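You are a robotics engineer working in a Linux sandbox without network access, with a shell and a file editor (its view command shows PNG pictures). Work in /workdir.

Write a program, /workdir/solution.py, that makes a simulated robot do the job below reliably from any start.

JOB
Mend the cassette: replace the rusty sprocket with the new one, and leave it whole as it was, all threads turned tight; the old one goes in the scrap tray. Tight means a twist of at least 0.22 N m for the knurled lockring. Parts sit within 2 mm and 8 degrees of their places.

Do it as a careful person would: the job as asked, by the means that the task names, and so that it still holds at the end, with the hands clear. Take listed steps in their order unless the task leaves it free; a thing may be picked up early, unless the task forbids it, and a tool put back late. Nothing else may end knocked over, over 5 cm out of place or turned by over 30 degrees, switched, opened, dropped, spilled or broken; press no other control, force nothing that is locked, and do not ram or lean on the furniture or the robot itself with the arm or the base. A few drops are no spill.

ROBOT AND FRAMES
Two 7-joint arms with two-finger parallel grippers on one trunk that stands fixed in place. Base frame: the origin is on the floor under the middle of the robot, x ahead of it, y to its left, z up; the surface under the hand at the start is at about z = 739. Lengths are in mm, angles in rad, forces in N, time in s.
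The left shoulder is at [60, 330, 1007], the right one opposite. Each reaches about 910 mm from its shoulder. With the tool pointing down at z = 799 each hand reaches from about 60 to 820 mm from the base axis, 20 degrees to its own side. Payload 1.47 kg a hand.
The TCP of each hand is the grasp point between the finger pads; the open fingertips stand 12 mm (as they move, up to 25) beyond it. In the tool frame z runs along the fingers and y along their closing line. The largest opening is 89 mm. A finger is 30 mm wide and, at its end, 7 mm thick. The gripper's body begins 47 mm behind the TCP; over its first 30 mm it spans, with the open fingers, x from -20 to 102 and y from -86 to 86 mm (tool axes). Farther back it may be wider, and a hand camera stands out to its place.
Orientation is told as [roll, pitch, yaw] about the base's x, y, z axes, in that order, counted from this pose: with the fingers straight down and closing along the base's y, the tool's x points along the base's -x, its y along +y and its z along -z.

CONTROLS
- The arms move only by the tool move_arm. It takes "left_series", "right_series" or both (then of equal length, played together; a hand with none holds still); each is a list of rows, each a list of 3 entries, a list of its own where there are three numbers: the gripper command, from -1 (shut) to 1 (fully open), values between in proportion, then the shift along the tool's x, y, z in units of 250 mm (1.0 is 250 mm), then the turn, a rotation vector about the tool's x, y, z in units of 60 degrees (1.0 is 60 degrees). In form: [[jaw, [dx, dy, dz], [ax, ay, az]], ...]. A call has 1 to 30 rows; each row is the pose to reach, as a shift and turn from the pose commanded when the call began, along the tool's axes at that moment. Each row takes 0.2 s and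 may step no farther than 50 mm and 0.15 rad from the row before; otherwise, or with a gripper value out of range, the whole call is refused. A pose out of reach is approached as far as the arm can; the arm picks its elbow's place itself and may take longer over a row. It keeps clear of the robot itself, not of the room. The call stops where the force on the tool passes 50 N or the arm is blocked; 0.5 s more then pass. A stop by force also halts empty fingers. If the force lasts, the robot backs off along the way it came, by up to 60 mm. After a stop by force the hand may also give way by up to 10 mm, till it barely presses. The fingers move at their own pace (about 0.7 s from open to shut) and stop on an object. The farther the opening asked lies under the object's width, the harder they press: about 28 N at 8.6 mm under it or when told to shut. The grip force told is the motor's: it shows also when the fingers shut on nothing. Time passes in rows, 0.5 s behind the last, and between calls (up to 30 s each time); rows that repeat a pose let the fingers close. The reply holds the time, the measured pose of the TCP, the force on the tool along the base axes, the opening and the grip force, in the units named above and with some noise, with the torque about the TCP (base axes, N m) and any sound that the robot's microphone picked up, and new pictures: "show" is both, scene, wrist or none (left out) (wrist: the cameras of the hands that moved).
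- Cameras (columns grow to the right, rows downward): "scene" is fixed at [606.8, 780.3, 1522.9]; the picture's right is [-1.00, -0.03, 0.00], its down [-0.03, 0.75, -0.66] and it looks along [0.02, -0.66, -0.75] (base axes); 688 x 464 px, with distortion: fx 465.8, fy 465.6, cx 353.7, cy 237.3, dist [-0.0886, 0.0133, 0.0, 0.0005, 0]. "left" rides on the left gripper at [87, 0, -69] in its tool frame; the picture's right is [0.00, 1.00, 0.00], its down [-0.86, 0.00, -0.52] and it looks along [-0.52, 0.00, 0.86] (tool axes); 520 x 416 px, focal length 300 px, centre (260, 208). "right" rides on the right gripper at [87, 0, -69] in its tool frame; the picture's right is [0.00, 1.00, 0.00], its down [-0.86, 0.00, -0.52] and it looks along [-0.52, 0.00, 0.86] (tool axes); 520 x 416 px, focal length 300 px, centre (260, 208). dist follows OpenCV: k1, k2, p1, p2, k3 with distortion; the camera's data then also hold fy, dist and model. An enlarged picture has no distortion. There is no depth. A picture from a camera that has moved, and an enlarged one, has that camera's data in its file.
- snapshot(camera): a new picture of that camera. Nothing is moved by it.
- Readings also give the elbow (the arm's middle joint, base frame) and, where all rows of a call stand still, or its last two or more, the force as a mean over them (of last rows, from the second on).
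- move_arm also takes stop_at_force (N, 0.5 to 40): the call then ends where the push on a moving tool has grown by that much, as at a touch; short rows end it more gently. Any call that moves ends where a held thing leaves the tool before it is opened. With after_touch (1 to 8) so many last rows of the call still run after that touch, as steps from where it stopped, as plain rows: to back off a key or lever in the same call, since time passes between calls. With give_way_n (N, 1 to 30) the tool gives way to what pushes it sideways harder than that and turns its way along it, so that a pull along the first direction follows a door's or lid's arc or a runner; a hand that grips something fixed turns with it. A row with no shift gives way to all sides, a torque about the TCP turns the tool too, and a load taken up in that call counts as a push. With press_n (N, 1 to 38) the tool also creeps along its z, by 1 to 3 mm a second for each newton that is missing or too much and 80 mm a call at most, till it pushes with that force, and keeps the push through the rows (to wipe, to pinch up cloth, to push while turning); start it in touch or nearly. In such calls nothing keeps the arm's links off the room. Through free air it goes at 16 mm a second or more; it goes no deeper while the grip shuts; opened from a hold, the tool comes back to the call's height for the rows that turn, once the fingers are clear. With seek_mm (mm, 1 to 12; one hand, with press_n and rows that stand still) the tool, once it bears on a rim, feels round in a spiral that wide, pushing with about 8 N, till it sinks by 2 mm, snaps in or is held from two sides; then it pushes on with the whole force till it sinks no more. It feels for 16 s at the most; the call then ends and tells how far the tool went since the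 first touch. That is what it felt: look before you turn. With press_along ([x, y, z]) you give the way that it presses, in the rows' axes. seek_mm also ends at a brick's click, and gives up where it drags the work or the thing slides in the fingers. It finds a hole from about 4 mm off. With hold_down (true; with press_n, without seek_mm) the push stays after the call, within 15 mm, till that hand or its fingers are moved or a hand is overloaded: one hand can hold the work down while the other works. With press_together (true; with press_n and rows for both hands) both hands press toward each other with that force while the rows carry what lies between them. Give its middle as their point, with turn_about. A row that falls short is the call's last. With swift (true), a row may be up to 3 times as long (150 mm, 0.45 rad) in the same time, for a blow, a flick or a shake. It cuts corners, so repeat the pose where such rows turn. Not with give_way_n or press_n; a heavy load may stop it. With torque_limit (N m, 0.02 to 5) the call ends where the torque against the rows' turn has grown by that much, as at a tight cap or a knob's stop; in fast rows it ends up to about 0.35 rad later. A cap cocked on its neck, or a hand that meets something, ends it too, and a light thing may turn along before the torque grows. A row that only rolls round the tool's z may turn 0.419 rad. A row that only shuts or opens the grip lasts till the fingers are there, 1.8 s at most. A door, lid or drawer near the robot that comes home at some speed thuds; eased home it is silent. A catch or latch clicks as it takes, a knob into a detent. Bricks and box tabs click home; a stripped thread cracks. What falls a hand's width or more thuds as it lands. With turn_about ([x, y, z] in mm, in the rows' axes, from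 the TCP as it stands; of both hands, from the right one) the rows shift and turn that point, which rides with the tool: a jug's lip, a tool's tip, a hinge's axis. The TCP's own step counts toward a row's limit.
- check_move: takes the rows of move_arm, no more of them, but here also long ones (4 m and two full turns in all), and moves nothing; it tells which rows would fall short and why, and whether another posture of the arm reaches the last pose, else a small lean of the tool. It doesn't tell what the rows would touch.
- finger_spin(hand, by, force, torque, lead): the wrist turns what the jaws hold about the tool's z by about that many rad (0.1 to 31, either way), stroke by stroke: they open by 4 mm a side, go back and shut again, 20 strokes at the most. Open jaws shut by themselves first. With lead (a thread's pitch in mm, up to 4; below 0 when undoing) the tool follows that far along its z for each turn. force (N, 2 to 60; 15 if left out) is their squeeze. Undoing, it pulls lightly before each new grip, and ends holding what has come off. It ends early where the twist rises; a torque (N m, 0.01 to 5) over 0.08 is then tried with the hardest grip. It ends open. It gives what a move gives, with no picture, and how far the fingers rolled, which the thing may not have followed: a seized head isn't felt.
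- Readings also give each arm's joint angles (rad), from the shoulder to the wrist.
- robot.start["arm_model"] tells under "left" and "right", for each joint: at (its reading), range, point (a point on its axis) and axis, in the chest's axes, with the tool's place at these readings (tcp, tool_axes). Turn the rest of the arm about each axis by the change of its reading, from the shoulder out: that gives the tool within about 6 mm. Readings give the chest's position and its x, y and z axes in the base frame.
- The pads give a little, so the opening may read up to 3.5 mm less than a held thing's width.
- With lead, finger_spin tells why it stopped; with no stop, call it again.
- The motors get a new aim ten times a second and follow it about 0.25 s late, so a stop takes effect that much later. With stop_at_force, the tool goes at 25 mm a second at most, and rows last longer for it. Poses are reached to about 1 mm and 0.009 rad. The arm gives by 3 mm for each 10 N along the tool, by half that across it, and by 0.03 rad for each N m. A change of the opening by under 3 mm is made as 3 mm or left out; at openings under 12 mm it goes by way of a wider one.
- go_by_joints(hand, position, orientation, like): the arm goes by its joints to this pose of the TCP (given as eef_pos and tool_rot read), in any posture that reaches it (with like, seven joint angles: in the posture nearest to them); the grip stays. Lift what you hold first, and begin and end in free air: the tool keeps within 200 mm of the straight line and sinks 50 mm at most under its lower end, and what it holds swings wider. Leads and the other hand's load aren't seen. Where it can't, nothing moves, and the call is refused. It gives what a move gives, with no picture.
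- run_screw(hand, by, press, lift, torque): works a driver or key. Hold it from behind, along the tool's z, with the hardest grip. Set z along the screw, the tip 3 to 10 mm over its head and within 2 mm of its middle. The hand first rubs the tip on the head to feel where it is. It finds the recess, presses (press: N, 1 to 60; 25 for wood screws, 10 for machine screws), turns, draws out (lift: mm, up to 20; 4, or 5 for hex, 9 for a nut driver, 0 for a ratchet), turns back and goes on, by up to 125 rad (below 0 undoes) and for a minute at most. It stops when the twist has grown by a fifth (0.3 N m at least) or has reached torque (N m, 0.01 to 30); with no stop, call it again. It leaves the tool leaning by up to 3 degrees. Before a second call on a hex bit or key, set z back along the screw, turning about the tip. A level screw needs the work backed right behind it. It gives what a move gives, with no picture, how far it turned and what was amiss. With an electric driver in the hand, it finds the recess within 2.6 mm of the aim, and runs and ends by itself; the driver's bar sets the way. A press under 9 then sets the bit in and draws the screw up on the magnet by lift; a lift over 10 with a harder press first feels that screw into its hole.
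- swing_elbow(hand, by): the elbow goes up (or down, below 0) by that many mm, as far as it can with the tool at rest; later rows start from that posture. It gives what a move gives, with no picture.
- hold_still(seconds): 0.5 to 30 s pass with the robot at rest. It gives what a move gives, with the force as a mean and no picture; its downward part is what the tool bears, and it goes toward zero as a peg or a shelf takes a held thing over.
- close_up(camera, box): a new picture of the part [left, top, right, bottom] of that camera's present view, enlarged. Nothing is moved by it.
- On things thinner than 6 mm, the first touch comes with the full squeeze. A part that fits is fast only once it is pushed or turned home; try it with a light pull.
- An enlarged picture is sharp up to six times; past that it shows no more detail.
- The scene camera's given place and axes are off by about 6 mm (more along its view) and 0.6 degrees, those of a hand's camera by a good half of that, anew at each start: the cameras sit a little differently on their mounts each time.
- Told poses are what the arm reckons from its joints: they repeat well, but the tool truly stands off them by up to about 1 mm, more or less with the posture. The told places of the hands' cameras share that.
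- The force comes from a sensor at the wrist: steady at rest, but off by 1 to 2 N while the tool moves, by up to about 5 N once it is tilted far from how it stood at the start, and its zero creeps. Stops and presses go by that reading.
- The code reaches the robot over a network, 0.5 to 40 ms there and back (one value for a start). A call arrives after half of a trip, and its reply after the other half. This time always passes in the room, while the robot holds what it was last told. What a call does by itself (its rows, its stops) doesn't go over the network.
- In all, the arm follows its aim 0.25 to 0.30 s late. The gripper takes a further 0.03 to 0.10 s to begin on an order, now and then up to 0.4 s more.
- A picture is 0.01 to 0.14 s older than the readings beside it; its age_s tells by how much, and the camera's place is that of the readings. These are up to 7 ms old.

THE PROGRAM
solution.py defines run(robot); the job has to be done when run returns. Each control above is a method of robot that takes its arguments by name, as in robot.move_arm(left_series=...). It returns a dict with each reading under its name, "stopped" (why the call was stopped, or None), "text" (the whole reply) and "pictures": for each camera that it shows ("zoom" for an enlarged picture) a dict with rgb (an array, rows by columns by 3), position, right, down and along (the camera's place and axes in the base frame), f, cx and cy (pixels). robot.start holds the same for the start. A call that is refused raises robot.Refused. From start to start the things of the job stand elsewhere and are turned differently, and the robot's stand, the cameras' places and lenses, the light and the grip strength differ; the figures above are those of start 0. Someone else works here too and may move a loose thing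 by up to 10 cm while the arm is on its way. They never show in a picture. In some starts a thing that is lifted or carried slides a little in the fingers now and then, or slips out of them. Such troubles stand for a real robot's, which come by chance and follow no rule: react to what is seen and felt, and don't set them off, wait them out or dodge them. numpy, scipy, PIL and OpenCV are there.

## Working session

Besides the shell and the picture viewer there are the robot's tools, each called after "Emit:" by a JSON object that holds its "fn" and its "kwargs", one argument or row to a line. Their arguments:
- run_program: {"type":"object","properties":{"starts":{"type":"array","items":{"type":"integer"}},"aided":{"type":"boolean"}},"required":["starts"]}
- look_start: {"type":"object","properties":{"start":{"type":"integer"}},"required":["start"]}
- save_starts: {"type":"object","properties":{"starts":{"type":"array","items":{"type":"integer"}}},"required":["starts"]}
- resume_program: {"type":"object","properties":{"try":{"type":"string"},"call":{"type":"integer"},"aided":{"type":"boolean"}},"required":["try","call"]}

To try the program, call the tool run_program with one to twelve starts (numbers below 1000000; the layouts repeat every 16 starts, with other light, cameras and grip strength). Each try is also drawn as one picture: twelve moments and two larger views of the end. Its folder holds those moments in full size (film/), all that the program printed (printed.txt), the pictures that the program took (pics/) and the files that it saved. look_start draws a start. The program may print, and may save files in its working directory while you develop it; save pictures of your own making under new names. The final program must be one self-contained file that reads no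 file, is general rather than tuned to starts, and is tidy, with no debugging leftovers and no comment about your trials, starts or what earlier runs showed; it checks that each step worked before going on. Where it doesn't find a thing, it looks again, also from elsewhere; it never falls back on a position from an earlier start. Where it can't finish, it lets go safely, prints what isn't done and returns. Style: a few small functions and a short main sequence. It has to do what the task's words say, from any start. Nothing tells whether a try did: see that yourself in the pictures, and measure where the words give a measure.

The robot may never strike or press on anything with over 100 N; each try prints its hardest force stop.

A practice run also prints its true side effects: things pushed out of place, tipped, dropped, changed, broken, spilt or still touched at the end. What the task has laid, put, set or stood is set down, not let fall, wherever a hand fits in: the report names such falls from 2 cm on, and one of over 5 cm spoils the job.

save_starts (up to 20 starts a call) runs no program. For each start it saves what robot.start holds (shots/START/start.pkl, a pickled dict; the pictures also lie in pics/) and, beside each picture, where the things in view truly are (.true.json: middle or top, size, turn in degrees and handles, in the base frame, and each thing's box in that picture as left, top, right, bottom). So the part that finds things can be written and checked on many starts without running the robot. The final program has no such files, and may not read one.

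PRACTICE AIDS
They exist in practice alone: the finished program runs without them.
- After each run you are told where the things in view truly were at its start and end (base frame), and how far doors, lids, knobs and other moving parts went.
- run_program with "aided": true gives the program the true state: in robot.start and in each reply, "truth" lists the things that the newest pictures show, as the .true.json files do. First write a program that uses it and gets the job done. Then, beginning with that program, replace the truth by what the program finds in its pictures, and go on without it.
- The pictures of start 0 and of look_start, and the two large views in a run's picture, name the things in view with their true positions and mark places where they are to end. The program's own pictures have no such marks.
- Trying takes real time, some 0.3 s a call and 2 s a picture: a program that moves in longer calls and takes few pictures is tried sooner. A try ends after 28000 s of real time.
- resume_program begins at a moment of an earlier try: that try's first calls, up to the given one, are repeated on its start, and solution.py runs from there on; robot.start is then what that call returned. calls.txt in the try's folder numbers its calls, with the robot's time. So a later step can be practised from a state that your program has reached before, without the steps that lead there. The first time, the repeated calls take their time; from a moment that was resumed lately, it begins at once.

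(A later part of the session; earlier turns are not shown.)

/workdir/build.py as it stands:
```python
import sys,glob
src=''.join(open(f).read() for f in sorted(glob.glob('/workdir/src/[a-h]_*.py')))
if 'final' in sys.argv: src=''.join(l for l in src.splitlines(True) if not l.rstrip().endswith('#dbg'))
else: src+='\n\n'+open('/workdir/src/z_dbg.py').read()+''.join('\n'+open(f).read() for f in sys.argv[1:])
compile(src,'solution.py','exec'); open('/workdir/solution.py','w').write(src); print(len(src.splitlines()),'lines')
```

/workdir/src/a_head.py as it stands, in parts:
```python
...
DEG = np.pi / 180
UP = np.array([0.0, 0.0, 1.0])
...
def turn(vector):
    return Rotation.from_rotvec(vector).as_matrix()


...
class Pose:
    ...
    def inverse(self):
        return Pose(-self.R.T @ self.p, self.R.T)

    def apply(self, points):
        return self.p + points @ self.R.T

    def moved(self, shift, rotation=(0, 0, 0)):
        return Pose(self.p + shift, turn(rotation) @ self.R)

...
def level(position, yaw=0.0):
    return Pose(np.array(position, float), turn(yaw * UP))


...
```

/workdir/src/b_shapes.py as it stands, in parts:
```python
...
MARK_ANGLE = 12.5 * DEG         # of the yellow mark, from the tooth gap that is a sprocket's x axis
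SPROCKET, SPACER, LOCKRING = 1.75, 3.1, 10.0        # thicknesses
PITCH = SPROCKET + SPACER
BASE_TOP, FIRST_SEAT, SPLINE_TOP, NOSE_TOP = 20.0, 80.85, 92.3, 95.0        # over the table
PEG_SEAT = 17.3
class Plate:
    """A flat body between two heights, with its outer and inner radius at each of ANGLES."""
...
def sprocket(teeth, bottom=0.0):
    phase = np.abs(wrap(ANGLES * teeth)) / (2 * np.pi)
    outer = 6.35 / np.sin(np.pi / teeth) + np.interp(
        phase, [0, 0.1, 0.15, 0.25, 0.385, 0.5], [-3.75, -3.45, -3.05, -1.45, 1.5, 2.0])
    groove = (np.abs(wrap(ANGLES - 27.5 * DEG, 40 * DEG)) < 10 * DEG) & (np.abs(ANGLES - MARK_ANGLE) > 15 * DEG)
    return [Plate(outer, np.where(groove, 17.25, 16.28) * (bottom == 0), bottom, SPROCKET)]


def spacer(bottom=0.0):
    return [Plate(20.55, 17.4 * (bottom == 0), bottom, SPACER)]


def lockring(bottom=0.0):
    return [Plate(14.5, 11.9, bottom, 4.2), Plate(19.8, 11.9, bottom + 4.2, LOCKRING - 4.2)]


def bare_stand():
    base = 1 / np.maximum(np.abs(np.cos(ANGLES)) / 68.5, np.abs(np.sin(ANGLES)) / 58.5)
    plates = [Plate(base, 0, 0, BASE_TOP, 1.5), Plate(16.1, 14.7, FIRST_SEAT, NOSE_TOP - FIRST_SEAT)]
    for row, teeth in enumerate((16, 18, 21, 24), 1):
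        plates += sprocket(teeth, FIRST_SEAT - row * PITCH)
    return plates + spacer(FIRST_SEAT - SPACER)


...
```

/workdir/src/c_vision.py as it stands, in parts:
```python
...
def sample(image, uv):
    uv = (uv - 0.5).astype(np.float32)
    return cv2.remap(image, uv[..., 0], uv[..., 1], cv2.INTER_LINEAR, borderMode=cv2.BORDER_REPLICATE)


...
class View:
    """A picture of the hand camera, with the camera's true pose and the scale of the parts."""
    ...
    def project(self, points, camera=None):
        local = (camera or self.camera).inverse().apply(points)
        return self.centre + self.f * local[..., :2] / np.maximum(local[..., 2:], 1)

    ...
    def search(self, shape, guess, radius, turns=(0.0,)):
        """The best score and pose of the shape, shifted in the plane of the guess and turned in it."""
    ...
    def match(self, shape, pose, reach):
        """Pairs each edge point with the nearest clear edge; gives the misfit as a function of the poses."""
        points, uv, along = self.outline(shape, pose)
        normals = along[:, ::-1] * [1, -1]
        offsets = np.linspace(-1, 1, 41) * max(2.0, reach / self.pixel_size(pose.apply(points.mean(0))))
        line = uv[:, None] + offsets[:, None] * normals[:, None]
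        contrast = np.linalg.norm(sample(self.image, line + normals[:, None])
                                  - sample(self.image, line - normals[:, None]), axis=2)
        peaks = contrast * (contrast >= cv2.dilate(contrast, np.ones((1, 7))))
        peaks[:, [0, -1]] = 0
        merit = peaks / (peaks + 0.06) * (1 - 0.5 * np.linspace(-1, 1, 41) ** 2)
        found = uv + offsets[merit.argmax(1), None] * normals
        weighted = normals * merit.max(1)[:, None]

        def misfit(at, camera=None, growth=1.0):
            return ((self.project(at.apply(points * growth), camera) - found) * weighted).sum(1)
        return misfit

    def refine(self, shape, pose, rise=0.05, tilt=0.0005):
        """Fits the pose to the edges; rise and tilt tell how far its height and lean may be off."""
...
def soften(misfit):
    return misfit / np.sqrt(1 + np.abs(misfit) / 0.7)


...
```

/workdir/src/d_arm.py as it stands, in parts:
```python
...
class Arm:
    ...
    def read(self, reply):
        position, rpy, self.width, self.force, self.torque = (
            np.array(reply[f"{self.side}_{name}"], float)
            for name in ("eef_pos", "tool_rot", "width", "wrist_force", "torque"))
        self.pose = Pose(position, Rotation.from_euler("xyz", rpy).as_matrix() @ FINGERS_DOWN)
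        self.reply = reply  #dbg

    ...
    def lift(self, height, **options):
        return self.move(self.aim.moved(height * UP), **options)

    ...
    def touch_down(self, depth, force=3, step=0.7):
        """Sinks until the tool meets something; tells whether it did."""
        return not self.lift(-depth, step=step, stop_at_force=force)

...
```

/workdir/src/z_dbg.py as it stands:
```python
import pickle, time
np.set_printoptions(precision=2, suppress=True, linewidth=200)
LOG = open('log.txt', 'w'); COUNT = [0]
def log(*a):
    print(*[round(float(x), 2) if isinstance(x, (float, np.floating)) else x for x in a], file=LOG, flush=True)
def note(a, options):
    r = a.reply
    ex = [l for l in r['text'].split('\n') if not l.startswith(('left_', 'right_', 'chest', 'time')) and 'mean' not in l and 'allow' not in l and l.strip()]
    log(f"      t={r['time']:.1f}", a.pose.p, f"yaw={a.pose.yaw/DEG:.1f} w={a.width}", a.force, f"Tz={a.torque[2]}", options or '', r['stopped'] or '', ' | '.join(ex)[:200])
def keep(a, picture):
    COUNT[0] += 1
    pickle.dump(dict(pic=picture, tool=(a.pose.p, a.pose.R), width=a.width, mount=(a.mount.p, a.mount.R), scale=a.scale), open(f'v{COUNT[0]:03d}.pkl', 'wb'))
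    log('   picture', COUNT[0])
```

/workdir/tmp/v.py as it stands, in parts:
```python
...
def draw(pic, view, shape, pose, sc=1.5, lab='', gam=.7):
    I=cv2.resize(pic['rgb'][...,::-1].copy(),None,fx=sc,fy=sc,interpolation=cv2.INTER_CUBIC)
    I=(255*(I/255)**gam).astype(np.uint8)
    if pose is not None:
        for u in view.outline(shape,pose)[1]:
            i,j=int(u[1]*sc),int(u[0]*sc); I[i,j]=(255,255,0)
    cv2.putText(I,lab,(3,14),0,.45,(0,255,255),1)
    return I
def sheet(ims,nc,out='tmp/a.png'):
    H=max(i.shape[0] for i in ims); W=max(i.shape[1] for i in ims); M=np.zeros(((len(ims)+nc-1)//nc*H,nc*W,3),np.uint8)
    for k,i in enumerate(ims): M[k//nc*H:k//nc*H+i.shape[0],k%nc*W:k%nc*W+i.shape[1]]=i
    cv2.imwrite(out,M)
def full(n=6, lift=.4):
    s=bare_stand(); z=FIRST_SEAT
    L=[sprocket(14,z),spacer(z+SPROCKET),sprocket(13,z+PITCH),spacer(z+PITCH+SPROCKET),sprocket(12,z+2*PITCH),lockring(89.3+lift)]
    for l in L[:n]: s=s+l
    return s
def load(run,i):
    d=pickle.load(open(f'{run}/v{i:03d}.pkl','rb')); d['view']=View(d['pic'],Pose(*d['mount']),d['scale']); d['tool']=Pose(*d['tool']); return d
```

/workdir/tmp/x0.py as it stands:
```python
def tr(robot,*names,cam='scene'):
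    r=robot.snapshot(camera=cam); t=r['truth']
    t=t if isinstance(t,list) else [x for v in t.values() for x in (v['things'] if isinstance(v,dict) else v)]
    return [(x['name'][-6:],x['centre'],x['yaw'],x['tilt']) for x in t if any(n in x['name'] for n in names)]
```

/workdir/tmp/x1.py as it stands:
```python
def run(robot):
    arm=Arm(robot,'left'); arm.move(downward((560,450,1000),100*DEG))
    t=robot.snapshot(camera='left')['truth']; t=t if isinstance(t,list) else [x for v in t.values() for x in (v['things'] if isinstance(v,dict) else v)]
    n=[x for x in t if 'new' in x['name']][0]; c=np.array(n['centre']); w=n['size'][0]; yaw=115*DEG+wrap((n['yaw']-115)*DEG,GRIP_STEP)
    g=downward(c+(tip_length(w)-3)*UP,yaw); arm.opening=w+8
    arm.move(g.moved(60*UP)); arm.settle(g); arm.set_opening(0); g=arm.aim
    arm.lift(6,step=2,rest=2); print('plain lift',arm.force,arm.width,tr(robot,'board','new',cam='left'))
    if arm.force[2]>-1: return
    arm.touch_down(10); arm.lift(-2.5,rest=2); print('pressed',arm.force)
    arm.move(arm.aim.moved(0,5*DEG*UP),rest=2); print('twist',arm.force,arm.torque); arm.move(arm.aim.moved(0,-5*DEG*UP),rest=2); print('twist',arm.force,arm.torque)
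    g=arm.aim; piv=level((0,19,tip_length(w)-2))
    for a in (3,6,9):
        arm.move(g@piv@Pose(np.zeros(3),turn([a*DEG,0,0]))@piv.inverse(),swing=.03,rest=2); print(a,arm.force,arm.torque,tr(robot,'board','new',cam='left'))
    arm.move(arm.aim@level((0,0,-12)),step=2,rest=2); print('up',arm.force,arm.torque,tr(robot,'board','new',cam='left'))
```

Emit:
{"fn": "run_program", "kwargs": {
  "starts": [0,12,14,6],
  "aided": true
}}

```text
start 0: the program ran to its end; ended at 24 s after 20 calls; force stops 0; side effects: wc sprocket is still touched; picture: runs/020_start0/film.png
truly, at the start (base frame, mm): riveted sprocket cluster middle [734.0, 104.0, 805.0], turned -101.0 degrees; sixteen tooth sprocket middle [734.0, 104.0, 813.0], turned -101.0 degrees; new sprocket middle [759.0, 444.0, 756.0], turned -51.0 degrees; thirteen tooth sprocket middle [734.0, 104.0, 822.0], turned -101.0 degrees; twelve tooth sprocket middle [734.0, 104.0, 827.0], turned -101.0 degrees; knurled lockring middle [734.0, 104.0, 831.0], turned -54.0 degrees; rusty sprocket middle [734.0, 104.0, 817.0], turned -101.0 degrees; scrap top [658.0, -85.0, 743.0], turned -103.0 degrees; scrap tray middle [658.0, -85.0, 754.0], turned -103.0 degrees
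truly, at the end (base frame, mm): riveted sprocket cluster middle [734.0, 104.0, 805.0], turned -101.0 degrees; sixteen tooth sprocket middle [734.0, 104.0, 813.0], turned -101.0 degrees; new sprocket middle [757.0, 443.0, 768.0], turned -51.0 degrees; thirteen tooth sprocket middle [734.0, 104.0, 822.0], turned -101.0 degrees; twelve tooth sprocket middle [734.0, 104.0, 827.0], turned -101.0 degrees; knurled lockring middle [734.0, 104.0, 831.0], turned -54.0 degrees; rusty sprocket middle [734.0, 104.0, 817.0], turned -101.0 degrees; scrap top [658.0, -85.0, 743.0], turned -103.0 degrees; sprocket board middle [787.0, 344.0, 748.0], turned -101.0 degrees; red towel middle [849.0, 642.0, 755.0], its own corners [[874.0, 578.0, 740.0], [942.0, 641.0, 740.0], [765.0, 687.0, 740.0], [754.0, 526.0, 740.0]], 35% lying open; cassette stand middle [734.0, 104.0, 785.0], turned -101.0 degrees; scrap tray middle [658.0, -85.0, 754.0], turned -103.0 degrees; cassette leaflet middle [959.0, 60.0, 871.0], turned -105.0 degrees
plain lift [ 0.1  0.4 -2. ] 56.3 [('rocket', [759.0, 444.0, 760.0], -51.0, 0), (' board', [787.0, 344.0, 751.0], -101.0, 1)]
pressed [-1.8 -0.1  3. ]
twist [-2.  -0.2  3.4] [ 0.03  0.02 -0.04]
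twist [-0.7  0.   3. ] [-0.05  0.08  0.08]
3 [-0.5  0.2  3.8] [-0.05  0.11  0.01] [('rocket', [759.0, 444.0, 756.0], -51.0, 2), (' board', [787.0, 344.0, 748.0], -101.0, 0)]
6 [ 0.3 -0.1  3.3] [-0.05  0.08  0.  ] [('rocket', [759.0, 444.0, 757.0], -51.0, 6), (' board', [787.0, 344.0, 748.0], -101.0, 0)]
9 [-0.5  0.2  3.8] [-0.04  0.13  0.  ] [('rocket', [758.0, 444.0, 758.0], -51.0, 9), (' board', [787.0, 344.0, 748.0], -101.0, 0)]
up [0.3 0.  0.1] [0.01 0.05 0.  ] [('rocket', [757.0, 443.0, 768.0], -51.0, 9), (' board', [787.0, 344.0, 748.0], -101.0, 0)]

start 12: the program ran to its end; ended at 28 s after 25 calls; force stops 0; side effects: wc sprocket is still touched; picture: runs/020_start12/film.png
truly, at the start (base frame, mm): riveted sprocket cluster middle [689.0, 109.0, 796.0], turned -84.0 degrees; sixteen tooth sprocket middle [689.0, 109.0, 804.0], turned -84.0 degrees; new sprocket middle [610.0, 440.0, 750.0], turned -34.0 degrees; thirteen tooth sprocket middle [689.0, 109.0, 813.0], turned -84.0 degrees; twelve tooth sprocket middle [689.0, 109.0, 818.0], turned -84.0 degrees; knurled lockring middle [689.0, 109.0, 820.0], turned -84.0 degrees; rusty sprocket middle [689.0, 109.0, 808.0], turned -84.0 degrees; scrap top [678.0, -76.0, 736.0], turned -76.0 degrees; sprocket board middle [667.0, 353.0, 742.0], turned -84.0 degrees; cassette stand middle [689.0, 109.0, 776.0], turned -84.0 degrees; scrap tray middle [678.0, -76.0, 747.0], turned -76.0 degrees
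truly, at the end (base frame, mm): riveted sprocket cluster middle [689.0, 109.0, 796.0], turned -84.0 degrees; sixteen tooth sprocket middle [689.0, 109.0, 804.0], turned -84.0 degrees; new sprocket middle [607.0, 438.0, 764.0], turned -34.0 degrees; thirteen tooth sprocket middle [689.0, 109.0, 813.0], turned -84.0 degrees; twelve tooth sprocket middle [689.0, 109.0, 818.0], turned -84.0 degrees; knurled lockring middle [689.0, 109.0, 820.0], turned -84.0 degrees; rusty sprocket middle [689.0, 109.0, 808.0], turned -84.0 degrees; scrap top [678.0, -76.0, 736.0], turned -76.0 degrees; sprocket board middle [663.0, 351.0, 750.0], turned -84.0 degrees; red towel middle [634.0, 656.0, 748.0], its own corners [[678.0, 603.0, 733.0], [723.0, 684.0, 733.0], [541.0, 674.0, 733.0], [579.0, 517.0, 733.0]], 35% lying open; cassette stand middle [689.0, 109.0, 776.0], turned -84.0 degrees; scrap tray middle [678.0, -76.0, 747.0], turned -76.0 degrees
plain lift [ 0.   0.1 -2.3] 55.0 [('rocket', [609.0, 441.0, 755.0], -34.0, 1), (' board', [666.0, 353.0, 745.0], -84.0, 1)]
pressed [-2.2  0.3  2.9]
twist [ 0.4 -0.6  2.9] [ 0.   -0.02 -0.12]
twist [-0.6  2.   2.4] [ 0.01 -0.02  0.16]
3 [-1.  -0.7  0. ] [-0.16  0.23 -0.05] [('rocket', [609.0, 439.0, 750.0], -34.0, 1), (' board', [664.0, 351.0, 742.0], -85.0, 0)]
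6 [0.1 0.  0.6] [-0.2   0.26  0.01] [('rocket', [609.0, 439.0, 752.0], -34.0, 4), (' board', [664.0, 351.0, 745.0], -85.0, 2)]
9 [-0.4  0.1 -1.3] [-0.15  0.17  0.01] [('rocket', [608.0, 439.0, 753.0], -34.0, 5), (' board', [664.0, 351.0, 747.0], -85.0, 3)]
up [-0.3 -0.5 -2. ] [-0.09  0.14  0.03] [('rocket', [607.0, 438.0, 764.0], -34.0, 6), (' board', [663.0, 351.0, 751.0], -84.0, 3)]

start 14: the program ran to its end; ended at 17 s after 15 calls; force stops 0; side effects: wc sprocket is still touched; picture: runs/020_start14/film.png
truly, at the start (base frame, mm): riveted sprocket cluster middle [586.0, 100.0, 808.0], turned -87.0 degrees; sixteen tooth sprocket middle [586.0, 100.0, 816.0], turned -87.0 degrees; new sprocket middle [530.0, 431.0, 760.0], turned -37.0 degrees; thirteen tooth sprocket middle [586.0, 100.0, 825.0], turned -87.0 degrees; spacer ring middle [586.0, 100.0, 827.0], turned -87.0 degrees; twelve tooth sprocket middle [586.0, 100.0, 829.0], turned -87.0 degrees; knurled lockring middle [586.0, 100.0, 832.0], turned -87.0 degrees; rusty sprocket middle [586.0, 100.0, 820.0], turned -87.0 degrees; scrap top [558.0, -123.0, 747.0], turned -98.0 degrees; sprocket board middle [578.0, 344.0, 752.0], turned -87.0 degrees; scrap tray middle [558.0, -123.0, 759.0], turned -98.0 degrees; cassette stand middle [586.0, 100.0, 788.0], turned -87.0 degrees; club jersey middle [725.0, -384.0, 778.0], its own corners (two of the hem, then the upper outer ends) [[645.0, -383.0, 745.0], [720.0, -361.0, 744.0], [747.0, -481.0, 744.0], [661.0, -314.0, 746.0]], the middle of its top edge [820.0, -431.0, 744.0], 17% lying open; cassette leaflet middle [864.0, 132.0, 876.0], turned -91.0 degrees
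truly, at the end (base frame, mm): riveted sprocket cluster middle [586.0, 100.0, 808.0], turned -87.0 degrees; sixteen tooth sprocket middle [586.0, 100.0, 816.0], turned -87.0 degrees; new sprocket middle [529.0, 431.0, 767.0], turned -37.0 degrees; thirteen tooth sprocket middle [586.0, 100.0, 825.0], turned -87.0 degrees; twelve tooth sprocket middle [586.0, 100.0, 829.0], turned -87.0 degrees; knurled lockring middle [586.0, 100.0, 832.0], turned -87.0 degrees; rusty sprocket middle [586.0, 100.0, 820.0], turned -87.0 degrees; scrap top [558.0, -123.0, 747.0], turned -98.0 degrees; sprocket board middle [578.0, 344.0, 752.0], turned -87.0 degrees; red towel middle [564.0, 649.0, 759.0], its own corners [[604.0, 593.0, 744.0], [654.0, 672.0, 744.0], [472.0, 672.0, 744.0], [500.0, 513.0, 744.0]], 35% lying open; scrap tray middle [558.0, -123.0, 759.0], turned -98.0 degrees; cassette stand middle [586.0, 100.0, 788.0], turned -87.0 degrees; club jersey middle [725.0, -384.0, 778.0], its own corners (two of the hem, then the upper outer ends) [[645.0, -383.0, 745.0], [720.0, -361.0, 744.0], [747.0, -481.0, 744.0], [661.0, -314.0, 746.0]], the middle of its top edge [820.0, -431.0, 744.0], 17% lying open; cassette leaflet middle [864.0, 132.0, 876.0], turned -91.0 degrees
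plain lift [ 0.1 -0.2 -0.4] 55.2 [('rocket', [529.0, 431.0, 767.0], -37.0, 1), (' board', [578.0, 344.0, 752.0], -87.0, 0)]

start 6: the program ran to its end; ended at 29 s after 26 calls; force stops 0; side effects: wc sprocket is still touched; picture: runs/020_start6/film.png
truly, at the start (base frame, mm): riveted sprocket cluster middle [646.0, 105.0, 802.0], turned -83.0 degrees; sixteen tooth sprocket middle [646.0, 105.0, 810.0], turned -83.0 degrees; new sprocket middle [563.0, 425.0, 756.0], turned -33.0 degrees; thirteen tooth sprocket middle [646.0, 105.0, 820.0], turned -83.0 degrees; twelve tooth sprocket middle [646.0, 105.0, 824.0], turned -83.0 degrees; knurled lockring middle [646.0, 105.0, 827.0], turned -83.0 degrees; rusty sprocket middle [646.0, 105.0, 815.0], turned -83.0 degrees; scrap top [654.0, -80.0, 741.0], turned -109.0 degrees; scrap tray middle [654.0, -80.0, 752.0], turned -109.0 degrees; cassette stand middle [646.0, 105.0, 782.0], turned -83.0 degrees; sprocket board middle [620.0, 349.0, 747.0], turned -83.0 degrees
truly, at the end (base frame, mm): riveted sprocket cluster middle [646.0, 105.0, 802.0], turned -83.0 degrees; sixteen tooth sprocket middle [646.0, 105.0, 810.0], turned -83.0 degrees; new sprocket middle [561.0, 424.0, 768.0], turned -33.0 degrees; thirteen tooth sprocket middle [646.0, 105.0, 820.0], turned -83.0 degrees; twelve tooth sprocket middle [646.0, 105.0, 824.0], turned -83.0 degrees; knurled lockring middle [646.0, 105.0, 827.0], turned -83.0 degrees; rusty sprocket middle [646.0, 105.0, 815.0], turned -83.0 degrees; scrap top [654.0, -80.0, 741.0], turned -109.0 degrees; sprocket board middle [619.0, 347.0, 747.0], turned -84.0 degrees; red towel middle [583.0, 651.0, 753.0], its own corners [[628.0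, 598.0, 738.0], [672.0, 680.0, 738.0], [490.0, 667.0, 738.0], [530.0, 511.0, 738.0]], 35% lying open; cassette stand middle [646.0, 105.0, 782.0], turned -83.0 degrees; scrap tray middle [654.0, -80.0, 752.0], turned -109.0 degrees; cassette leaflet middle [879.0, 153.0, 870.0], turned -86.0 degrees
plain lift [ 0.2  0.2 -2.2] 55.6 [('rocket', [562.0, 425.0, 761.0], -33.0, 0), (' board', [620.0, 349.0, 751.0], -83.0, 1)]
pressed [-2.  -0.6  2.9]
twist [-1.5 -0.3  3.1] [-0.04  0.08 -0.05]
twist [1.4 1.4 1.5] [ 0.01 -0.04  0.08]
3 [-0.3  0.1  3.7] [-0.03  0.13  0.03] [('rocket', [563.0, 425.0, 756.0], -33.0, 3), (' board', [619.0, 347.0, 747.0], -84.0, 0)]
6 [-1.  -0.2  2.4] [-0.05  0.05 -0.01] [('rocket', [563.0, 424.0, 757.0], -33.0, 6), (' board', [619.0, 347.0, 747.0], -84.0, 0)]
9 [-0.2 -0.5  2.8] [0.   0.07 0.  ] [('rocket', [563.0, 424.0, 758.0], -33.0, 9), (' board', [619.0, 347.0, 747.0], -84.0, 0)]
up [ 0.4  0.1 -0.2] [-0.02  0.05 -0.01] [('rocket', [561.0, 424.0, 768.0], -33.0, 9), (' board', [619.0, 347.0, 747.0], -84.0, 0)]
```

```bash
cd /workdir && python3 - <<'EOF'
s=open('tmp/x1.py').read()
s=s.replace("arm.touch_down(10); arm.lift(-2.5,rest=2);","arm.touch_down(25,force=15,step=2); arm.lift(0,rest=2);").replace("(3,6,9)","(2,4,6,8,10)")
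open('tmp/x1.py','w').write(s)
EOF
python3 build.py tmp/x0.py tmp/x1.py
```

```text
823 lines
```

Emit:
{"fn": "run_program", "kwargs": {
  "starts": [12,11],
  "aided": true
}}

```text
start 12: the program ran to its end; ended at 26 s after 25 calls; force stops 0; side effects: wc sprocket is still touched; picture: runs/021_start12/film.png
truly, at the start (base frame, mm): riveted sprocket cluster middle [689.0, 109.0, 796.0], turned -84.0 degrees; sixteen tooth sprocket middle [689.0, 109.0, 804.0], turned -84.0 degrees; new sprocket middle [610.0, 440.0, 750.0], turned -34.0 degrees; thirteen tooth sprocket middle [689.0, 109.0, 813.0], turned -84.0 degrees; twelve tooth sprocket middle [689.0, 109.0, 818.0], turned -84.0 degrees; knurled lockring middle [689.0, 109.0, 820.0], turned -84.0 degrees; rusty sprocket middle [689.0, 109.0, 808.0], turned -84.0 degrees; scrap top [678.0, -76.0, 736.0], turned -76.0 degrees; sprocket board middle [667.0, 353.0, 742.0], turned -84.0 degrees; cassette stand middle [689.0, 109.0, 776.0], turned -84.0 degrees; scrap tray middle [678.0, -76.0, 747.0], turned -76.0 degrees
truly, at the end (base frame, mm): riveted sprocket cluster middle [689.0, 109.0, 796.0], turned -84.0 degrees; sixteen tooth sprocket middle [689.0, 109.0, 804.0], turned -84.0 degrees; new sprocket middle [608.0, 439.0, 765.0], turned -35.0 degrees; thirteen tooth sprocket middle [689.0, 109.0, 813.0], turned -84.0 degrees; twelve tooth sprocket middle [689.0, 109.0, 818.0], turned -84.0 degrees; knurled lockring middle [689.0, 109.0, 820.0], turned -84.0 degrees; rusty sprocket middle [689.0, 109.0, 808.0], turned -84.0 degrees; scrap top [678.0, -76.0, 736.0], turned -76.0 degrees; sprocket board middle [665.0, 352.0, 742.0], turned -85.0 degrees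; red towel middle [634.0, 656.0, 748.0], its own corners [[678.0, 603.0, 733.0], [723.0, 684.0, 733.0], [541.0, 674.0, 733.0], [579.0, 517.0, 733.0]], 35% lying open; cassette stand middle [689.0, 109.0, 776.0], turned -84.0 degrees; scrap tray middle [678.0, -76.0, 747.0], turned -76.0 degrees
plain lift [-0.3  0.5 -2.2] 55.0 [('rocket', [610.0, 441.0, 754.0], -34.0, 1), (' board', [666.0, 354.0, 744.0], -84.0, 1)]
pressed [0.  0.  0.2]
twist [ 0.2 -1.2 -0.1] [-0.03  0.03 -0.03]
twist [-0.6  0.8  0.2] [ 0.   -0.02  0.08]
2 [0.  0.6 0.8] [-0.2   0.27  0.03] [('rocket', [610.0, 440.0, 750.0], -34.0, 1), (' board', [664.0, 352.0, 742.0], -85.0, 0)]
4 [ 0.3 -1.3  0.5] [-0.2   0.27  0.12] [('rocket', [610.0, 440.0, 751.0], -34.0, 3), (' board', [665.0, 351.0, 744.0], -85.0, 1)]
6 [0.6 0.3 0. ] [-0.19  0.24  0.03] [('rocket', [609.0, 440.0, 751.0], -34.0, 4), (' board', [664.0, 352.0, 744.0], -85.0, 1)]
8 [0.1 0.6 0.6] [-0.19  0.21  0.01] [('rocket', [609.0, 440.0, 753.0], -34.0, 6), (' board', [664.0, 352.0, 746.0], -85.0, 3)]
10 [-0.6  0.1 -0.1] [-0.02 -0.09 -0.01] [('rocket', [609.0, 440.0, 754.0], -35.0, 8), (' board', [665.0, 352.0, 742.0], -85.0, 0)]
up [-0.5 -0.1  0. ] [ 0.02 -0.06  0.  ] [('rocket', [608.0, 439.0, 765.0], -35.0, 8), (' board', [665.0, 352.0, 742.0], -85.0, 0)]

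start 11: the program ran to its end; ended at 14 s after 12 calls; force stops 0; side effects: wc sprocket is still touched; picture: runs/021_start11/film.png
truly, at the start (base frame, mm): riveted sprocket cluster middle [721.0, 91.0, 796.0], turned -94.0 degrees; sixteen tooth sprocket middle [721.0, 91.0, 804.0], turned -94.0 degrees; new sprocket middle [705.0, 427.0, 749.0], turned -44.0 degrees; thirteen tooth sprocket middle [721.0, 91.0, 813.0], turned -94.0 degrees; twelve tooth sprocket middle [721.0, 91.0, 818.0], turned -94.0 degrees; knurled lockring middle [721.0, 91.0, 821.0], turned 19.0 degrees; rusty sprocket middle [721.0, 91.0, 809.0], turned -94.0 degrees; scrap top [700.0, -80.0, 735.0], turned -96.0 degrees; scrap tray middle [700.0, -80.0, 745.0], turned -96.0 degrees; cassette stand middle [721.0, 91.0, 776.0], turned -94.0 degrees
truly, at the end (base frame, mm): riveted sprocket cluster middle [721.0, 91.0, 796.0], turned -94.0 degrees; sixteen tooth sprocket middle [721.0, 91.0, 804.0], turned -94.0 degrees; new sprocket middle [705.0, 427.0, 755.0], turned -44.0 degrees; thirteen tooth sprocket middle [721.0, 91.0, 813.0], turned -94.0 degrees; twelve tooth sprocket middle [721.0, 91.0, 818.0], turned -94.0 degrees; knurled lockring middle [721.0, 91.0, 821.0], turned 19.0 degrees; rusty sprocket middle [721.0, 91.0, 809.0], turned -94.0 degrees; scrap top [700.0, -80.0, 735.0], turned -96.0 degrees; sprocket board middle [742.0, 335.0, 741.0], turned -94.0 degrees; red towel middle [763.0, 639.0, 747.0], its own corners [[797.0, 579.0, 732.0], [856.0, 651.0, 732.0], [675.0, 673.0, 732.0], [685.0, 512.0, 732.0]], 35% lying open; cassette stand middle [721.0, 91.0, 776.0], turned -94.0 degrees; scrap tray middle [700.0, -80.0, 745.0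], turned -96.0 degrees
plain lift [ 0.6  0.2 -0.6] 55.7 [('rocket', [705.0, 427.0, 755.0], -44.0, 1), (' board', [742.0, 335.0, 741.0], -94.0, 0)]
```

```bash
cd /workdir && cat >> tmp/v.py <<'EOF'
import re
def entries(run, key):
    "yield (picture index, numbers, line) for log lines starting with key"
    pic=0
    for l in open(f'{run}/log.txt'):
        if l.startswith('   picture'): pic=int(l.split()[1])
        elif l.startswith(key): yield pic,[float(x) for x in re.findall(r'-?\d+\.\d*',l)],l.strip()
EOF
cat > tmp/t4.py <<'EOF'
exec(open('tmp/v.py').read())
names=['base','nose','16','18','21','24','s0','14','s1','13','s2','12','lr0','lr1']
for run in ('runs/017_start0','runs/017_start5'):
    E=list(entries(run,'stand'))[:10]; ns=[6,6,6,6,6,5,4,3,2,1]; last=load(run,E[5][0]); k=last['scale']; M=Pose(*last['mount']); S=level(E[5][1][2:5],E[5][1][5]*DEG)
    D=[]
    for (i,x,l),n in zip(E,ns):
        v=View(load(run,i)['pic'],M,k); sh=full(n); p=v.refine(sh,S,rise=3); m=v.match(sh,p,.7)
        cl=dict(zip(m.__code__.co_freevars,[c.cell_contents for c in m.__closure__])); P=cl['points']/k
        idx=np.full(len(P),-1); top=np.zeros(len(P)); inner=np.zeros(len(P))
        for j,pl in enumerate(sh):
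            for t,z in enumerate((pl.bottom,pl.top)):
                d=np.abs(P[:,None]-(pl.points+z*UP)[None]).sum(2).min(1)<1e-4; idx[d]=j; top[d]=t
                inner[d]=np.hypot(*P[d,:2].T)<pl.outer.min()-.1
        D.append((v,P,idx,top,inner,cl['found'],cl['weighted']))
    def res(x):
        o=[]; pl=x[9:].reshape(-1,4)
        for v,P,idx,top,inner,f,w in D:
            r=np.hypot(*P[:,:2].T); Q=P.copy(); Q[:,:2]*=(1+np.where(inner,pl[idx,3],pl[idx,2])/r)[:,None]; Q[:,2]+=np.where(top,pl[idx,0],pl[idx,1])
            cam=v.camera@Pose(x[3:6],turn(x[6:9]*DEG))
            o.append(soften(((v.project(S.moved((x[0],x[1],0),x[2]*DEG*UP).apply(Q*k),cam)-f)*w).sum(1)))
        return np.concatenate(o+[x*.5,[100*(pl[11,0]+pl[9,0]),100*pl[[2,3,4,5,9,11],2].sum()]])
    x=least_squares(res,np.zeros(9+4*14),max_nfev=15).x
    print(run,x[:9])
    for n,r in zip(names,x[9:].reshape(-1,4)): print(f'{n:5s}',r)
    # loose parts
    for i,xx,l in list(entries(run,'held'))+list(entries(run,'sight')):
        if xx[1]<.35: continue
        d=load(run,i); v=d['view']; nm=l.split(' 0.')[0]
        sh=lockring() if 'lock' in nm else spacer() if 'spacer' in nm else sprocket(12 if '12' in nm else 13 if '13' in nm else 14)
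        g=level(d['tool'].apply(np.array(xx[2:5]))) if l[0]=='h' else level(xx[2:5])
        _,g=v.search(sh,g,3,np.arange(0,360,2)*DEG if 'spro' in nm else (0,)); g=v.refine(sh,g,rise=3); m=v.match(sh,g,.6)
        cl=dict(zip(m.__code__.co_freevars,[c.cell_contents for c in m.__closure__])); P=cl['points']/k; r=np.hypot(*P[:,:2].T); inner=r<(13 if 'lock' in nm else 18); top=P[:,2]>sh[-1].top-.1
        def res(x):
            Q=P.copy(); Q[:,:2]*=(1+inner*x[6]/r)[:,None]; Q[:,2]+=~top*np.where(inner,x[8],x[7])
            return np.r_[soften(((v.project(g.moved(x[:3],x[3:6]*DEG).apply(Q*k))-cl['found'])*cl['weighted']).sum(1)),x*.3,x[3:5]*30]
        x=least_squares(res,np.zeros(9)).x; print('   ',nm,x[:3],'inner r, outer bottom, inner bottom',x[6:])
EOF
python3 tmp/t4.py
```

```text
runs/017_start0 [-0.11 -0.13 -1.58  2.42  0.51  0.18  0.18 -0.83  1.35]
base  [-1.92  0.68  0.46 -0.  ]
nose  [-0.21 -0.    0.17  0.21]
16    [-0.28 -0.13 -0.02  0.  ]
18    [-0.33 -0.1  -0.01 -0.  ]
21    [-0.28 -0.03  0.    0.  ]
24    [-0.5   0.28  0.06  0.  ]
s0    [-0.  0.  0. -0.]
14    [-0.49  0.02 -0.09  0.  ]
s1    [-0.55 -0.01  0.23 -0.  ]
13    [-0.05  0.16 -0.01 -0.  ]
s2    [-0.09  0.08  0.06  0.  ]
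12    [ 0.05  0.25 -0.02  0.  ]
lr0   [ 0. -0.  0. -0.]
lr1   [0.42 0.02 0.19 0.04]
    held lockring [ 0.02  0.12 -0.16] inner r, outer bottom, inner bottom [-0.09 -0.2   0.56]
    held 12 tooth sprocket [ 0.07  0.57 -0.74] inner r, outer bottom, inner bottom [0.34 0.06 0.  ]
    held upper spacer [-0.01 -0.04 -0.02] inner r, outer bottom, inner bottom [0.   0.74 0.78]
    held 13 tooth sprocket [ 0.05  0.32 -0.45] inner r, outer bottom, inner bottom [ 0.25  0.1  -0.01]
    held lower spacer [-0.01 -0.01 -0.04] inner r, outer bottom, inner bottom [0.01 0.74 0.78]
    held new sprocket [-0.23 -0.34  0.29] inner r, outer bottom, inner bottom [-0.13  0.3   0.07]
    held new sprocket [ 0.01 -0.   -0.04] inner r, outer bottom, inner bottom [0.14 0.2  0.  ]
    held new sprocket [-0.   -0.1   0.07] inner r, outer bottom, inner bottom [0.15 0.14 0.07]
    sight new sprocket [-0.14  0.17 -0.39] inner r, outer bottom, inner bottom [0.24 0.1  0.1 ]
    sight new sprocket [-0.01  0.11 -0.25] inner r, outer bottom, inner bottom [0.18 0.17 0.22]
runs/017_start5 [ 0.05 -0.05 -2.11  3.25  0.97  0.03  0.32 -1.11  1.79]
base  [-2.29  1.36  0.83  0.  ]
nose  [ 0.15  0.   -0.03  0.19]
16    [-0.17 -0.06 -0.01  0.  ]
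18    [-0.28 -0.11 -0.01  0.  ]
21    [-0.26 -0.2   0.   -0.  ]
24    [-0.49  0.07  0.06  0.  ]
s0    [-0.  0.  0. -0.]
14    [-0.22  0.   -0.1   0.  ]
s1    [0.19 0.36 0.13 0.  ]
13    [-0.06  0.06 -0.02 -0.  ]
s2    [-0.33 -0.16  0.06  0.  ]
12    [ 0.06  0.13 -0.02 -0.  ]
lr0   [ 0. -0.  0. -0.]
lr1   [ 0.25  0.27  0.16 -0.03]
    held lockring [-0.02  0.2  -0.22] inner r, outer bottom, inner bottom [-0.12 -0.27  0.49]
    held 12 tooth sprocket [-0.12  0.67 -0.85] inner r, outer bottom, inner bottom [ 0.33 -0.01  0.05]
    held upper spacer [ 0.01 -0.12  0.04] inner r, outer bottom, inner bottom [0.02 0.68 0.76]
    held 13 tooth sprocket [-0.06  0.37 -0.51] inner r, outer bottom, inner bottom [0.26 0.07 0.01]
    held lower spacer [ 0.03 -0.23  0.07] inner r, outer bottom, inner bottom [0.06 0.34 0.74]
    held new sprocket [ 0.08  0.25 -0.41] inner r, outer bottom, inner bottom [0.31 0.1  0.03]
    held lower spacer [ 0.04 -0.17  0.05] inner r, outer bottom, inner bottom [0.08 0.41 0.67]
    held lower spacer [-0.01  0.16 -0.19] inner r, outer bottom, inner bottom [ 0.04 -0.08  0.49]
    held lower spacer [ 0.    0.04 -0.12] inner r, outer bottom, inner bottom [0.08 0.06 0.51]
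    held lower spacer [-0.15  1.01 -1.19] inner r, outer bottom, inner bottom [ 0.3  -0.37  0.16]
    sight new sprocket [-0.12  0.14 -0.33] inner r, outer bottom, inner bottom [ 0.22  0.03 -0.14]
    sight lower spacer [ 0.04 -0.29  0.31] inner r, outer bottom, inner bottom [-0.02  0.73  0.92]
```

```bash
cd /workdir && cat > tmp/t5.py <<'EOF'
exec(open('tmp/v.py').read())
run='runs/017_start5'; ims=[]
E=list(entries(run,'held')); F=list(entries(run,'sight'))
for i,xx,l in [E[0],E[1],E[2],F[1]]:
    d=load(run,i); v=d['view']; nm=l.split(' 0.')[0]
    sh=lockring() if 'lock' in nm else spacer() if 'spacer' in nm else sprocket(12 if '12' in nm else 13 if '13' in nm else 14)
    g=level(d['tool'].apply(np.array(xx[2:5]))) if l[0]=='h' else level(xx[2:5])
    _,g=v.search(sh,g,3,np.arange(0,360,2)*DEG if 'spro' in nm else (0,)); g=v.refine(sh,g,rise=3)
    ims.append(draw(d['pic'],v,sh,g,1.7,nm,.6))
sheet(ims,2)
EOF
python3 tmp/t5.py
```

```text
(no output)
```

View /workdir/tmp/a.png

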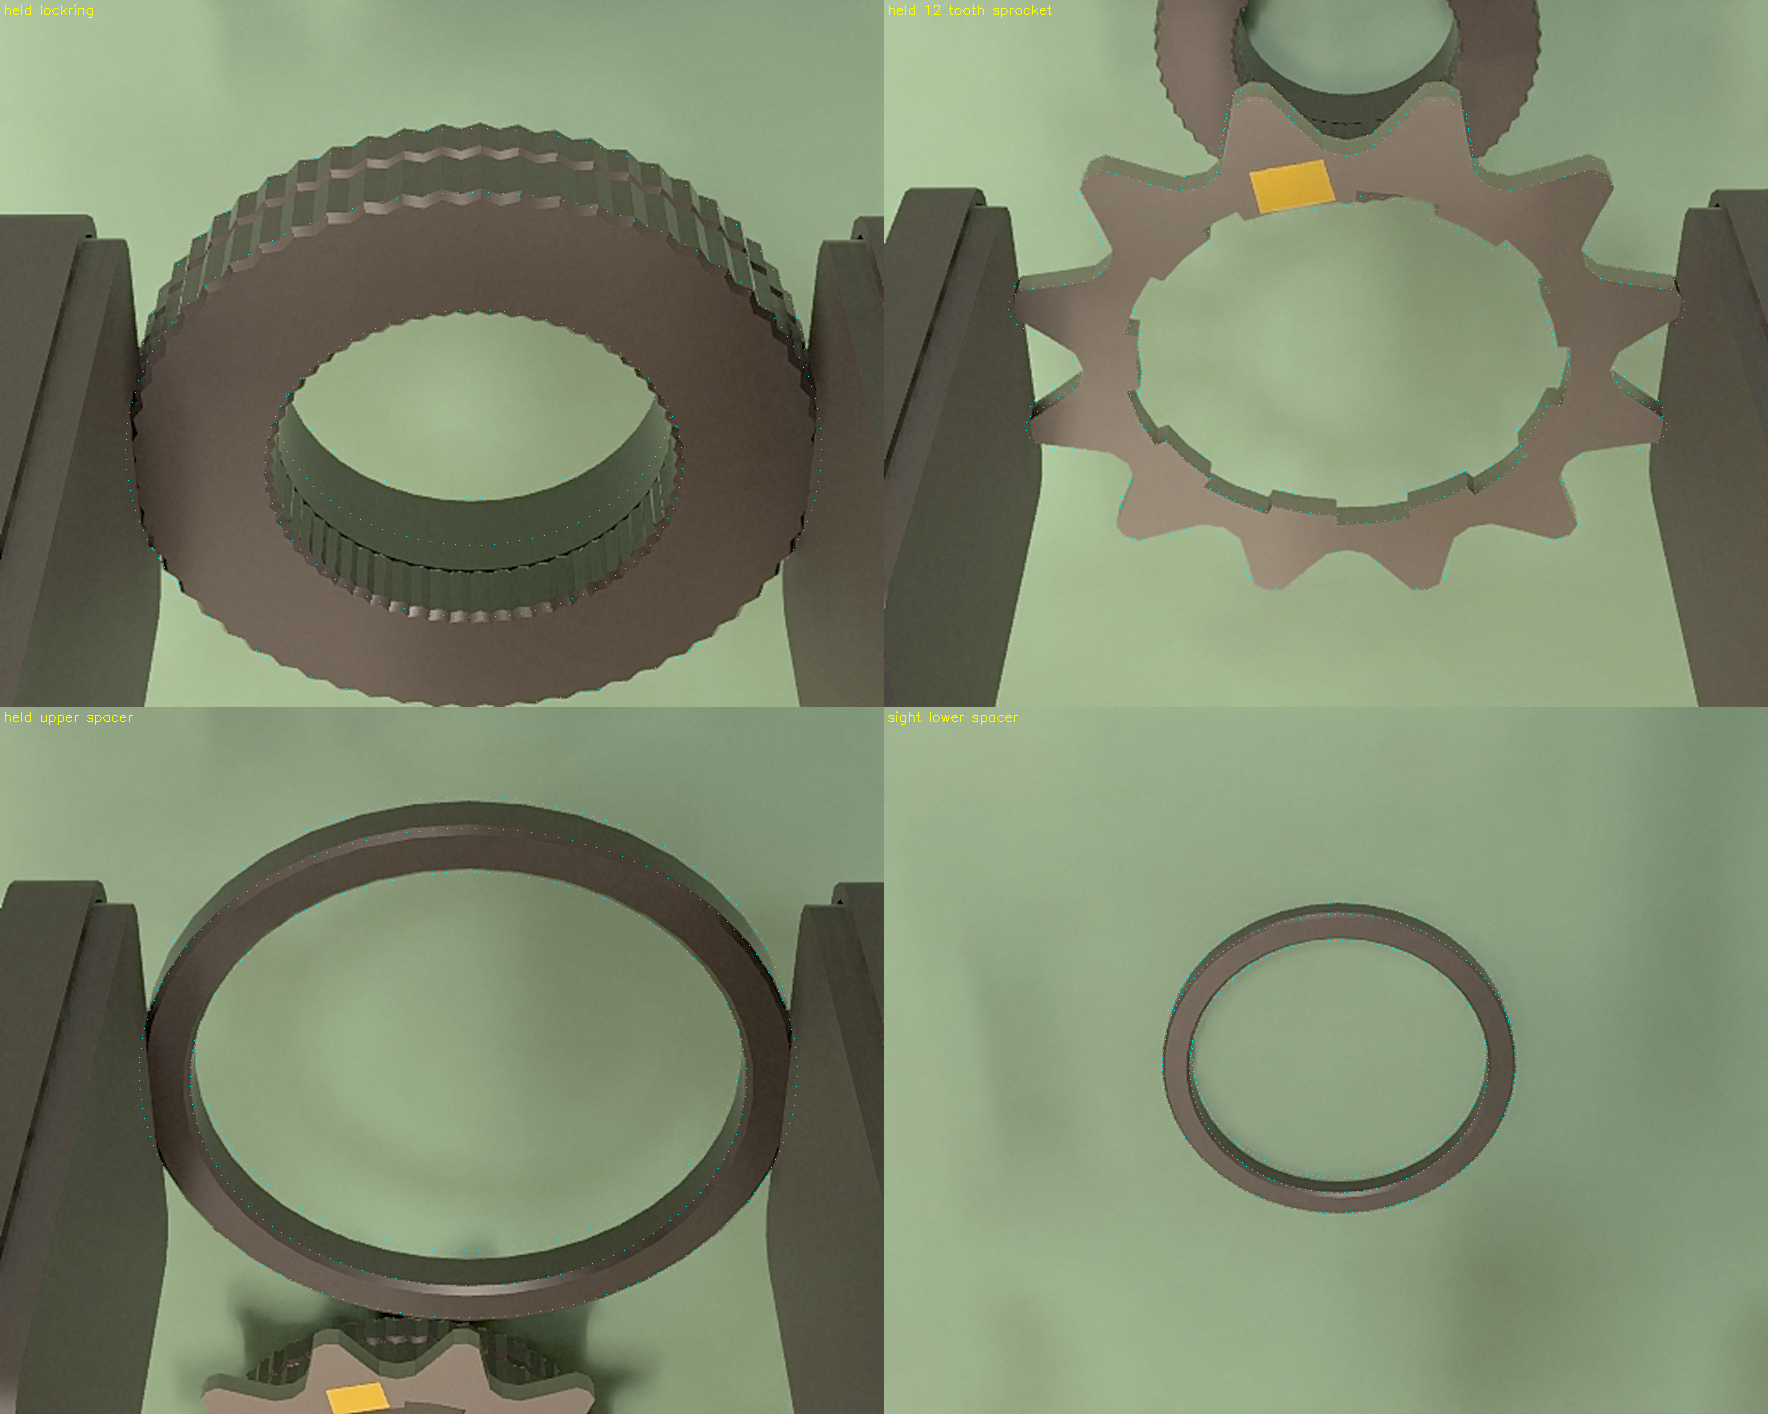

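```bash
cd /workdir && python3 - <<'EOF'
s=open('src/b_shapes.py').read()
s=s.replace("SPROCKET, SPACER, LOCKRING = 1.75, 3.1, 10.0 ","SPROCKET, SPACER, LOCKRING = 1.7, 3.2, 10.0  ")
s=s.replace("= 20.0, 80.85, 92.3, 95.0","= 19.0, 81.7, 93.2, 96.0")
s=s.replace("np.where(groove, 17.25, 16.28)","np.where(groove, 17.4, 16.45)")
s=s.replace("Plate(20.55, 17.4 * (bottom == 0), bottom, SPACER)","Plate(20.6, 17.4 * (bottom == 0), bottom + 0.35, SPACER - 0.7)")
s=s.replace("Plate(14.5, 11.9, bottom, 4.2), Plate(19.8, 11.9, bottom + 4.2, LOCKRING - 4.2)","Plate(14.5, 11.8, bottom, 4.0), Plate(19.9, 11.8, bottom + 4.0, 5.8)")
s=s.replace("68.5","69.2").replace("58.5","59.2").replace("Plate(16.1, 14.7,","Plate(16.1, 14.9,")
open('src/b_shapes.py','w').write(s)
s=open('src/c_vision.py').read()
s=s.replace('''        contrast = np.linalg.norm(sample(self.image, line + normals[:, None])
                                  - sample(self.image, line - normals[:, None]), axis=2)
''','''        ahead, behind = (np.exp(sample(self.image, line + side * normals[:, None])) for side in (1, -1))
        contrast = np.linalg.norm((ahead - behind) / ahead.mean(1, keepdims=True), axis=2)
''')
open('src/c_vision.py','w').write(s)
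s=open('tmp/v.py').read().replace('89.3+lift','90.2+lift'); open('tmp/v.py','w').write(s)
s=open('tmp/t4.py').read()
s=s.replace("k=last['scale']","k=last['scale']*92.3/93.2").replace("[100*(pl[11,0]","[1000*HAND[2]@x[6:9],100*(pl[11,0]").replace("names=[","HAND=np.array([[0, -0.856, -0.517], [1, 0, 0], [0, -0.517, 0.856]]); names=[")
s=s.replace("    print(run,x[:9])","    print(run,x[:9]); M=M@Pose(x[3:6],turn(x[6:9]*DEG)); print('mount',HAND@M.p)")
s=s.replace("d=load(run,i); v=d['view']; nm","d=load(run,i); v=View(d['pic'],M,k); nm")
s=s.replace("print('   ',nm,x[:3],","print('   ',nm,'bias',(d['tool'].inverse()@g).p-(np.array(xx[2:5])-xx[5:8]) if l[0]=='h' else g.p,x[:3],")
open('tmp/t4.py','w').write(s)
EOF
python3 tmp/t4.py
```

```text
runs/017_start0 [-0.1  -0.    0.03  0.35  0.42  1.57  0.18 -0.11 -0.07]
mount [-3.06  2.89  1.64]
base  [-1.48 -0.68  0.54 -0.  ]
nose  [-0.24  0.    0.07  0.08]
16    [-0.2  -0.11 -0.02 -0.  ]
18    [-0.21  0.04  0.01 -0.  ]
21    [-0.17  0.14  0.02  0.  ]
24    [-0.32  0.21  0.06  0.  ]
s0    [-0. -0. -0. -0.]
14    [-0.35 -0.08 -0.05  0.  ]
s1    [-0.48 -0.21  0.29 -0.  ]
13    [-0.09  0.12 -0.03 -0.  ]
s2    [ 0.07 -0.17  0.1  -0.  ]
12    [ 0.09  0.14 -0.04  0.  ]
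lr0   [ 0.  0. -0. -0.]
lr1   [ 0.56 -0.17  0.17  0.18]
    held lockring bias [ 2.45 -0.19 -1.02] [ 0.01  0.09 -0.13] inner r, outer bottom, inner bottom [-0.1  -0.2   0.47]
    held 12 tooth sprocket bias [ 0.31  0.33 -0.21] [ 0.04  0.3  -0.33] inner r, outer bottom, inner bottom [ 0.17  0.03 -0.11]
    held upper spacer bias [ 1.16  0.22 -1.09] [ 0.01  0.04 -0.09] inner r, outer bottom, inner bottom [0.01 0.1  0.13]
    held 13 tooth sprocket bias [ 0.22 -0.05 -0.95] [ 0.05  0.29 -0.31] inner r, outer bottom, inner bottom [ 0.15 -0.01 -0.12]
    held lower spacer bias [ 1.23  0.09 -0.75] [ 0.01  0.05 -0.1 ] inner r, outer bottom, inner bottom [0.02 0.11 0.12]
    held new sprocket bias [-4.36  0.07 -1.22] [-0.14 -0.24  0.16] inner r, outer bottom, inner bottom [-0.12  0.38  0.37]
    held new sprocket bias [ 1.69 -0.07 -0.66] [-0.04 -0.06  0.05] inner r, outer bottom, inner bottom [ 0.01  0.07 -0.03]
    held new sprocket bias [ 2.69  0.29 -1.8 ] [-0.02 -0.04  0.04] inner r, outer bottom, inner bottom [-0.04  0.06  0.1 ]
    sight new sprocket bias [759.47 444.44 755.51] [-0.1   0.11 -0.3 ] inner r, outer bottom, inner bottom [0.12 0.12 0.19]
    sight new sprocket bias [759.32 444.08 755.43] [-0.01  0.07 -0.16] inner r, outer bottom, inner bottom [0.07 0.13 0.04]
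runs/017_start5 [ 0.06 -0.05 -0.    0.06  0.95  1.46  0.34 -0.03 -0.02]
mount [-0.7   1.24 -1.71]
base  [-1.54  1.09  0.58 -0.  ]
nose  [ 0.11 -0.   -0.16  0.05]
16    [-0.08  0.01 -0.   -0.  ]
18    [-0.16 -0.02 -0.   -0.  ]
21    [-0.13 -0.06  0.01  0.  ]
24    [-0.3   0.04  0.05 -0.  ]
s0    [-0.  0.  0.  0.]
14    [-0.09 -0.07 -0.07 -0.  ]
s1    [ 0.18  0.14  0.2  -0.  ]
13    [-0.06  0.04 -0.03  0.  ]
s2    [-0.1  -0.47  0.07  0.  ]
12    [ 0.06  0.12 -0.02  0.  ]
lr0   [ 0.  0. -0. -0.]
lr1   [0.48 0.12 0.13 0.1 ]
    held lockring bias [ 1.88  0.26 -2.63] [-0.06  0.12 -0.13] inner r, outer bottom, inner bottom [-0.12 -0.31  0.38]
    held 12 tooth sprocket bias [ 0.15  0.33 -0.38] [-0.07  0.37 -0.41] inner r, outer bottom, inner bottom [ 0.17 -0.03 -0.07]
    held upper spacer bias [ 0.86 -0.09 -1.36] [-0.    0.03 -0.07] inner r, outer bottom, inner bottom [0.01 0.1  0.12]
    held 13 tooth sprocket bias [ 0.23  0.12 -0.75] [-0.03  0.24 -0.26] inner r, outer bottom, inner bottom [ 0.12 -0.01 -0.11]
    held lower spacer bias [ 1.06  0.1  -1.14] [-0.    0.03 -0.08] inner r, outer bottom, inner bottom [0.   0.11 0.14]
    held new sprocket bias [-0.08  0.06 -0.23] [ 0.02  0.13 -0.16] inner r, outer bottom, inner bottom [ 0.15  0.07 -0.11]
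    held lower spacer bias [ 0.23  0.33 -1.06] [-0.01  0.05 -0.1 ] inner r, outer bottom, inner bottom [0.03 0.13 0.11]
    held lower spacer bias [ 0.81 -0.27 -0.79] [-0.    0.08 -0.14] inner r, outer bottom, inner bottom [-0.03  0.04  0.29]
    held lower spacer bias [ 0.23 -0.12 -0.53] [-0.    0.04 -0.1 ] inner r, outer bottom, inner bottom [-0.01  0.1   0.23]
    held lower spacer bias [-0.76  0.25  2.31] [ 0.02 -0.04 -0.03] inner r, outer bottom, inner bottom [-0.01  0.25  0.1 ]
    sight new sprocket bias [593.8  414.29 760.85] [-0.06  0.09 -0.21] inner r, outer bottom, inner bottom [ 0.11  0.1  -0.09]
    sight lower spacer bias [415.57  49.66 743.93] [ 0.01 -0.07  0.08] inner r, outer bottom, inner bottom [-0.03  0.13  0.16]
```

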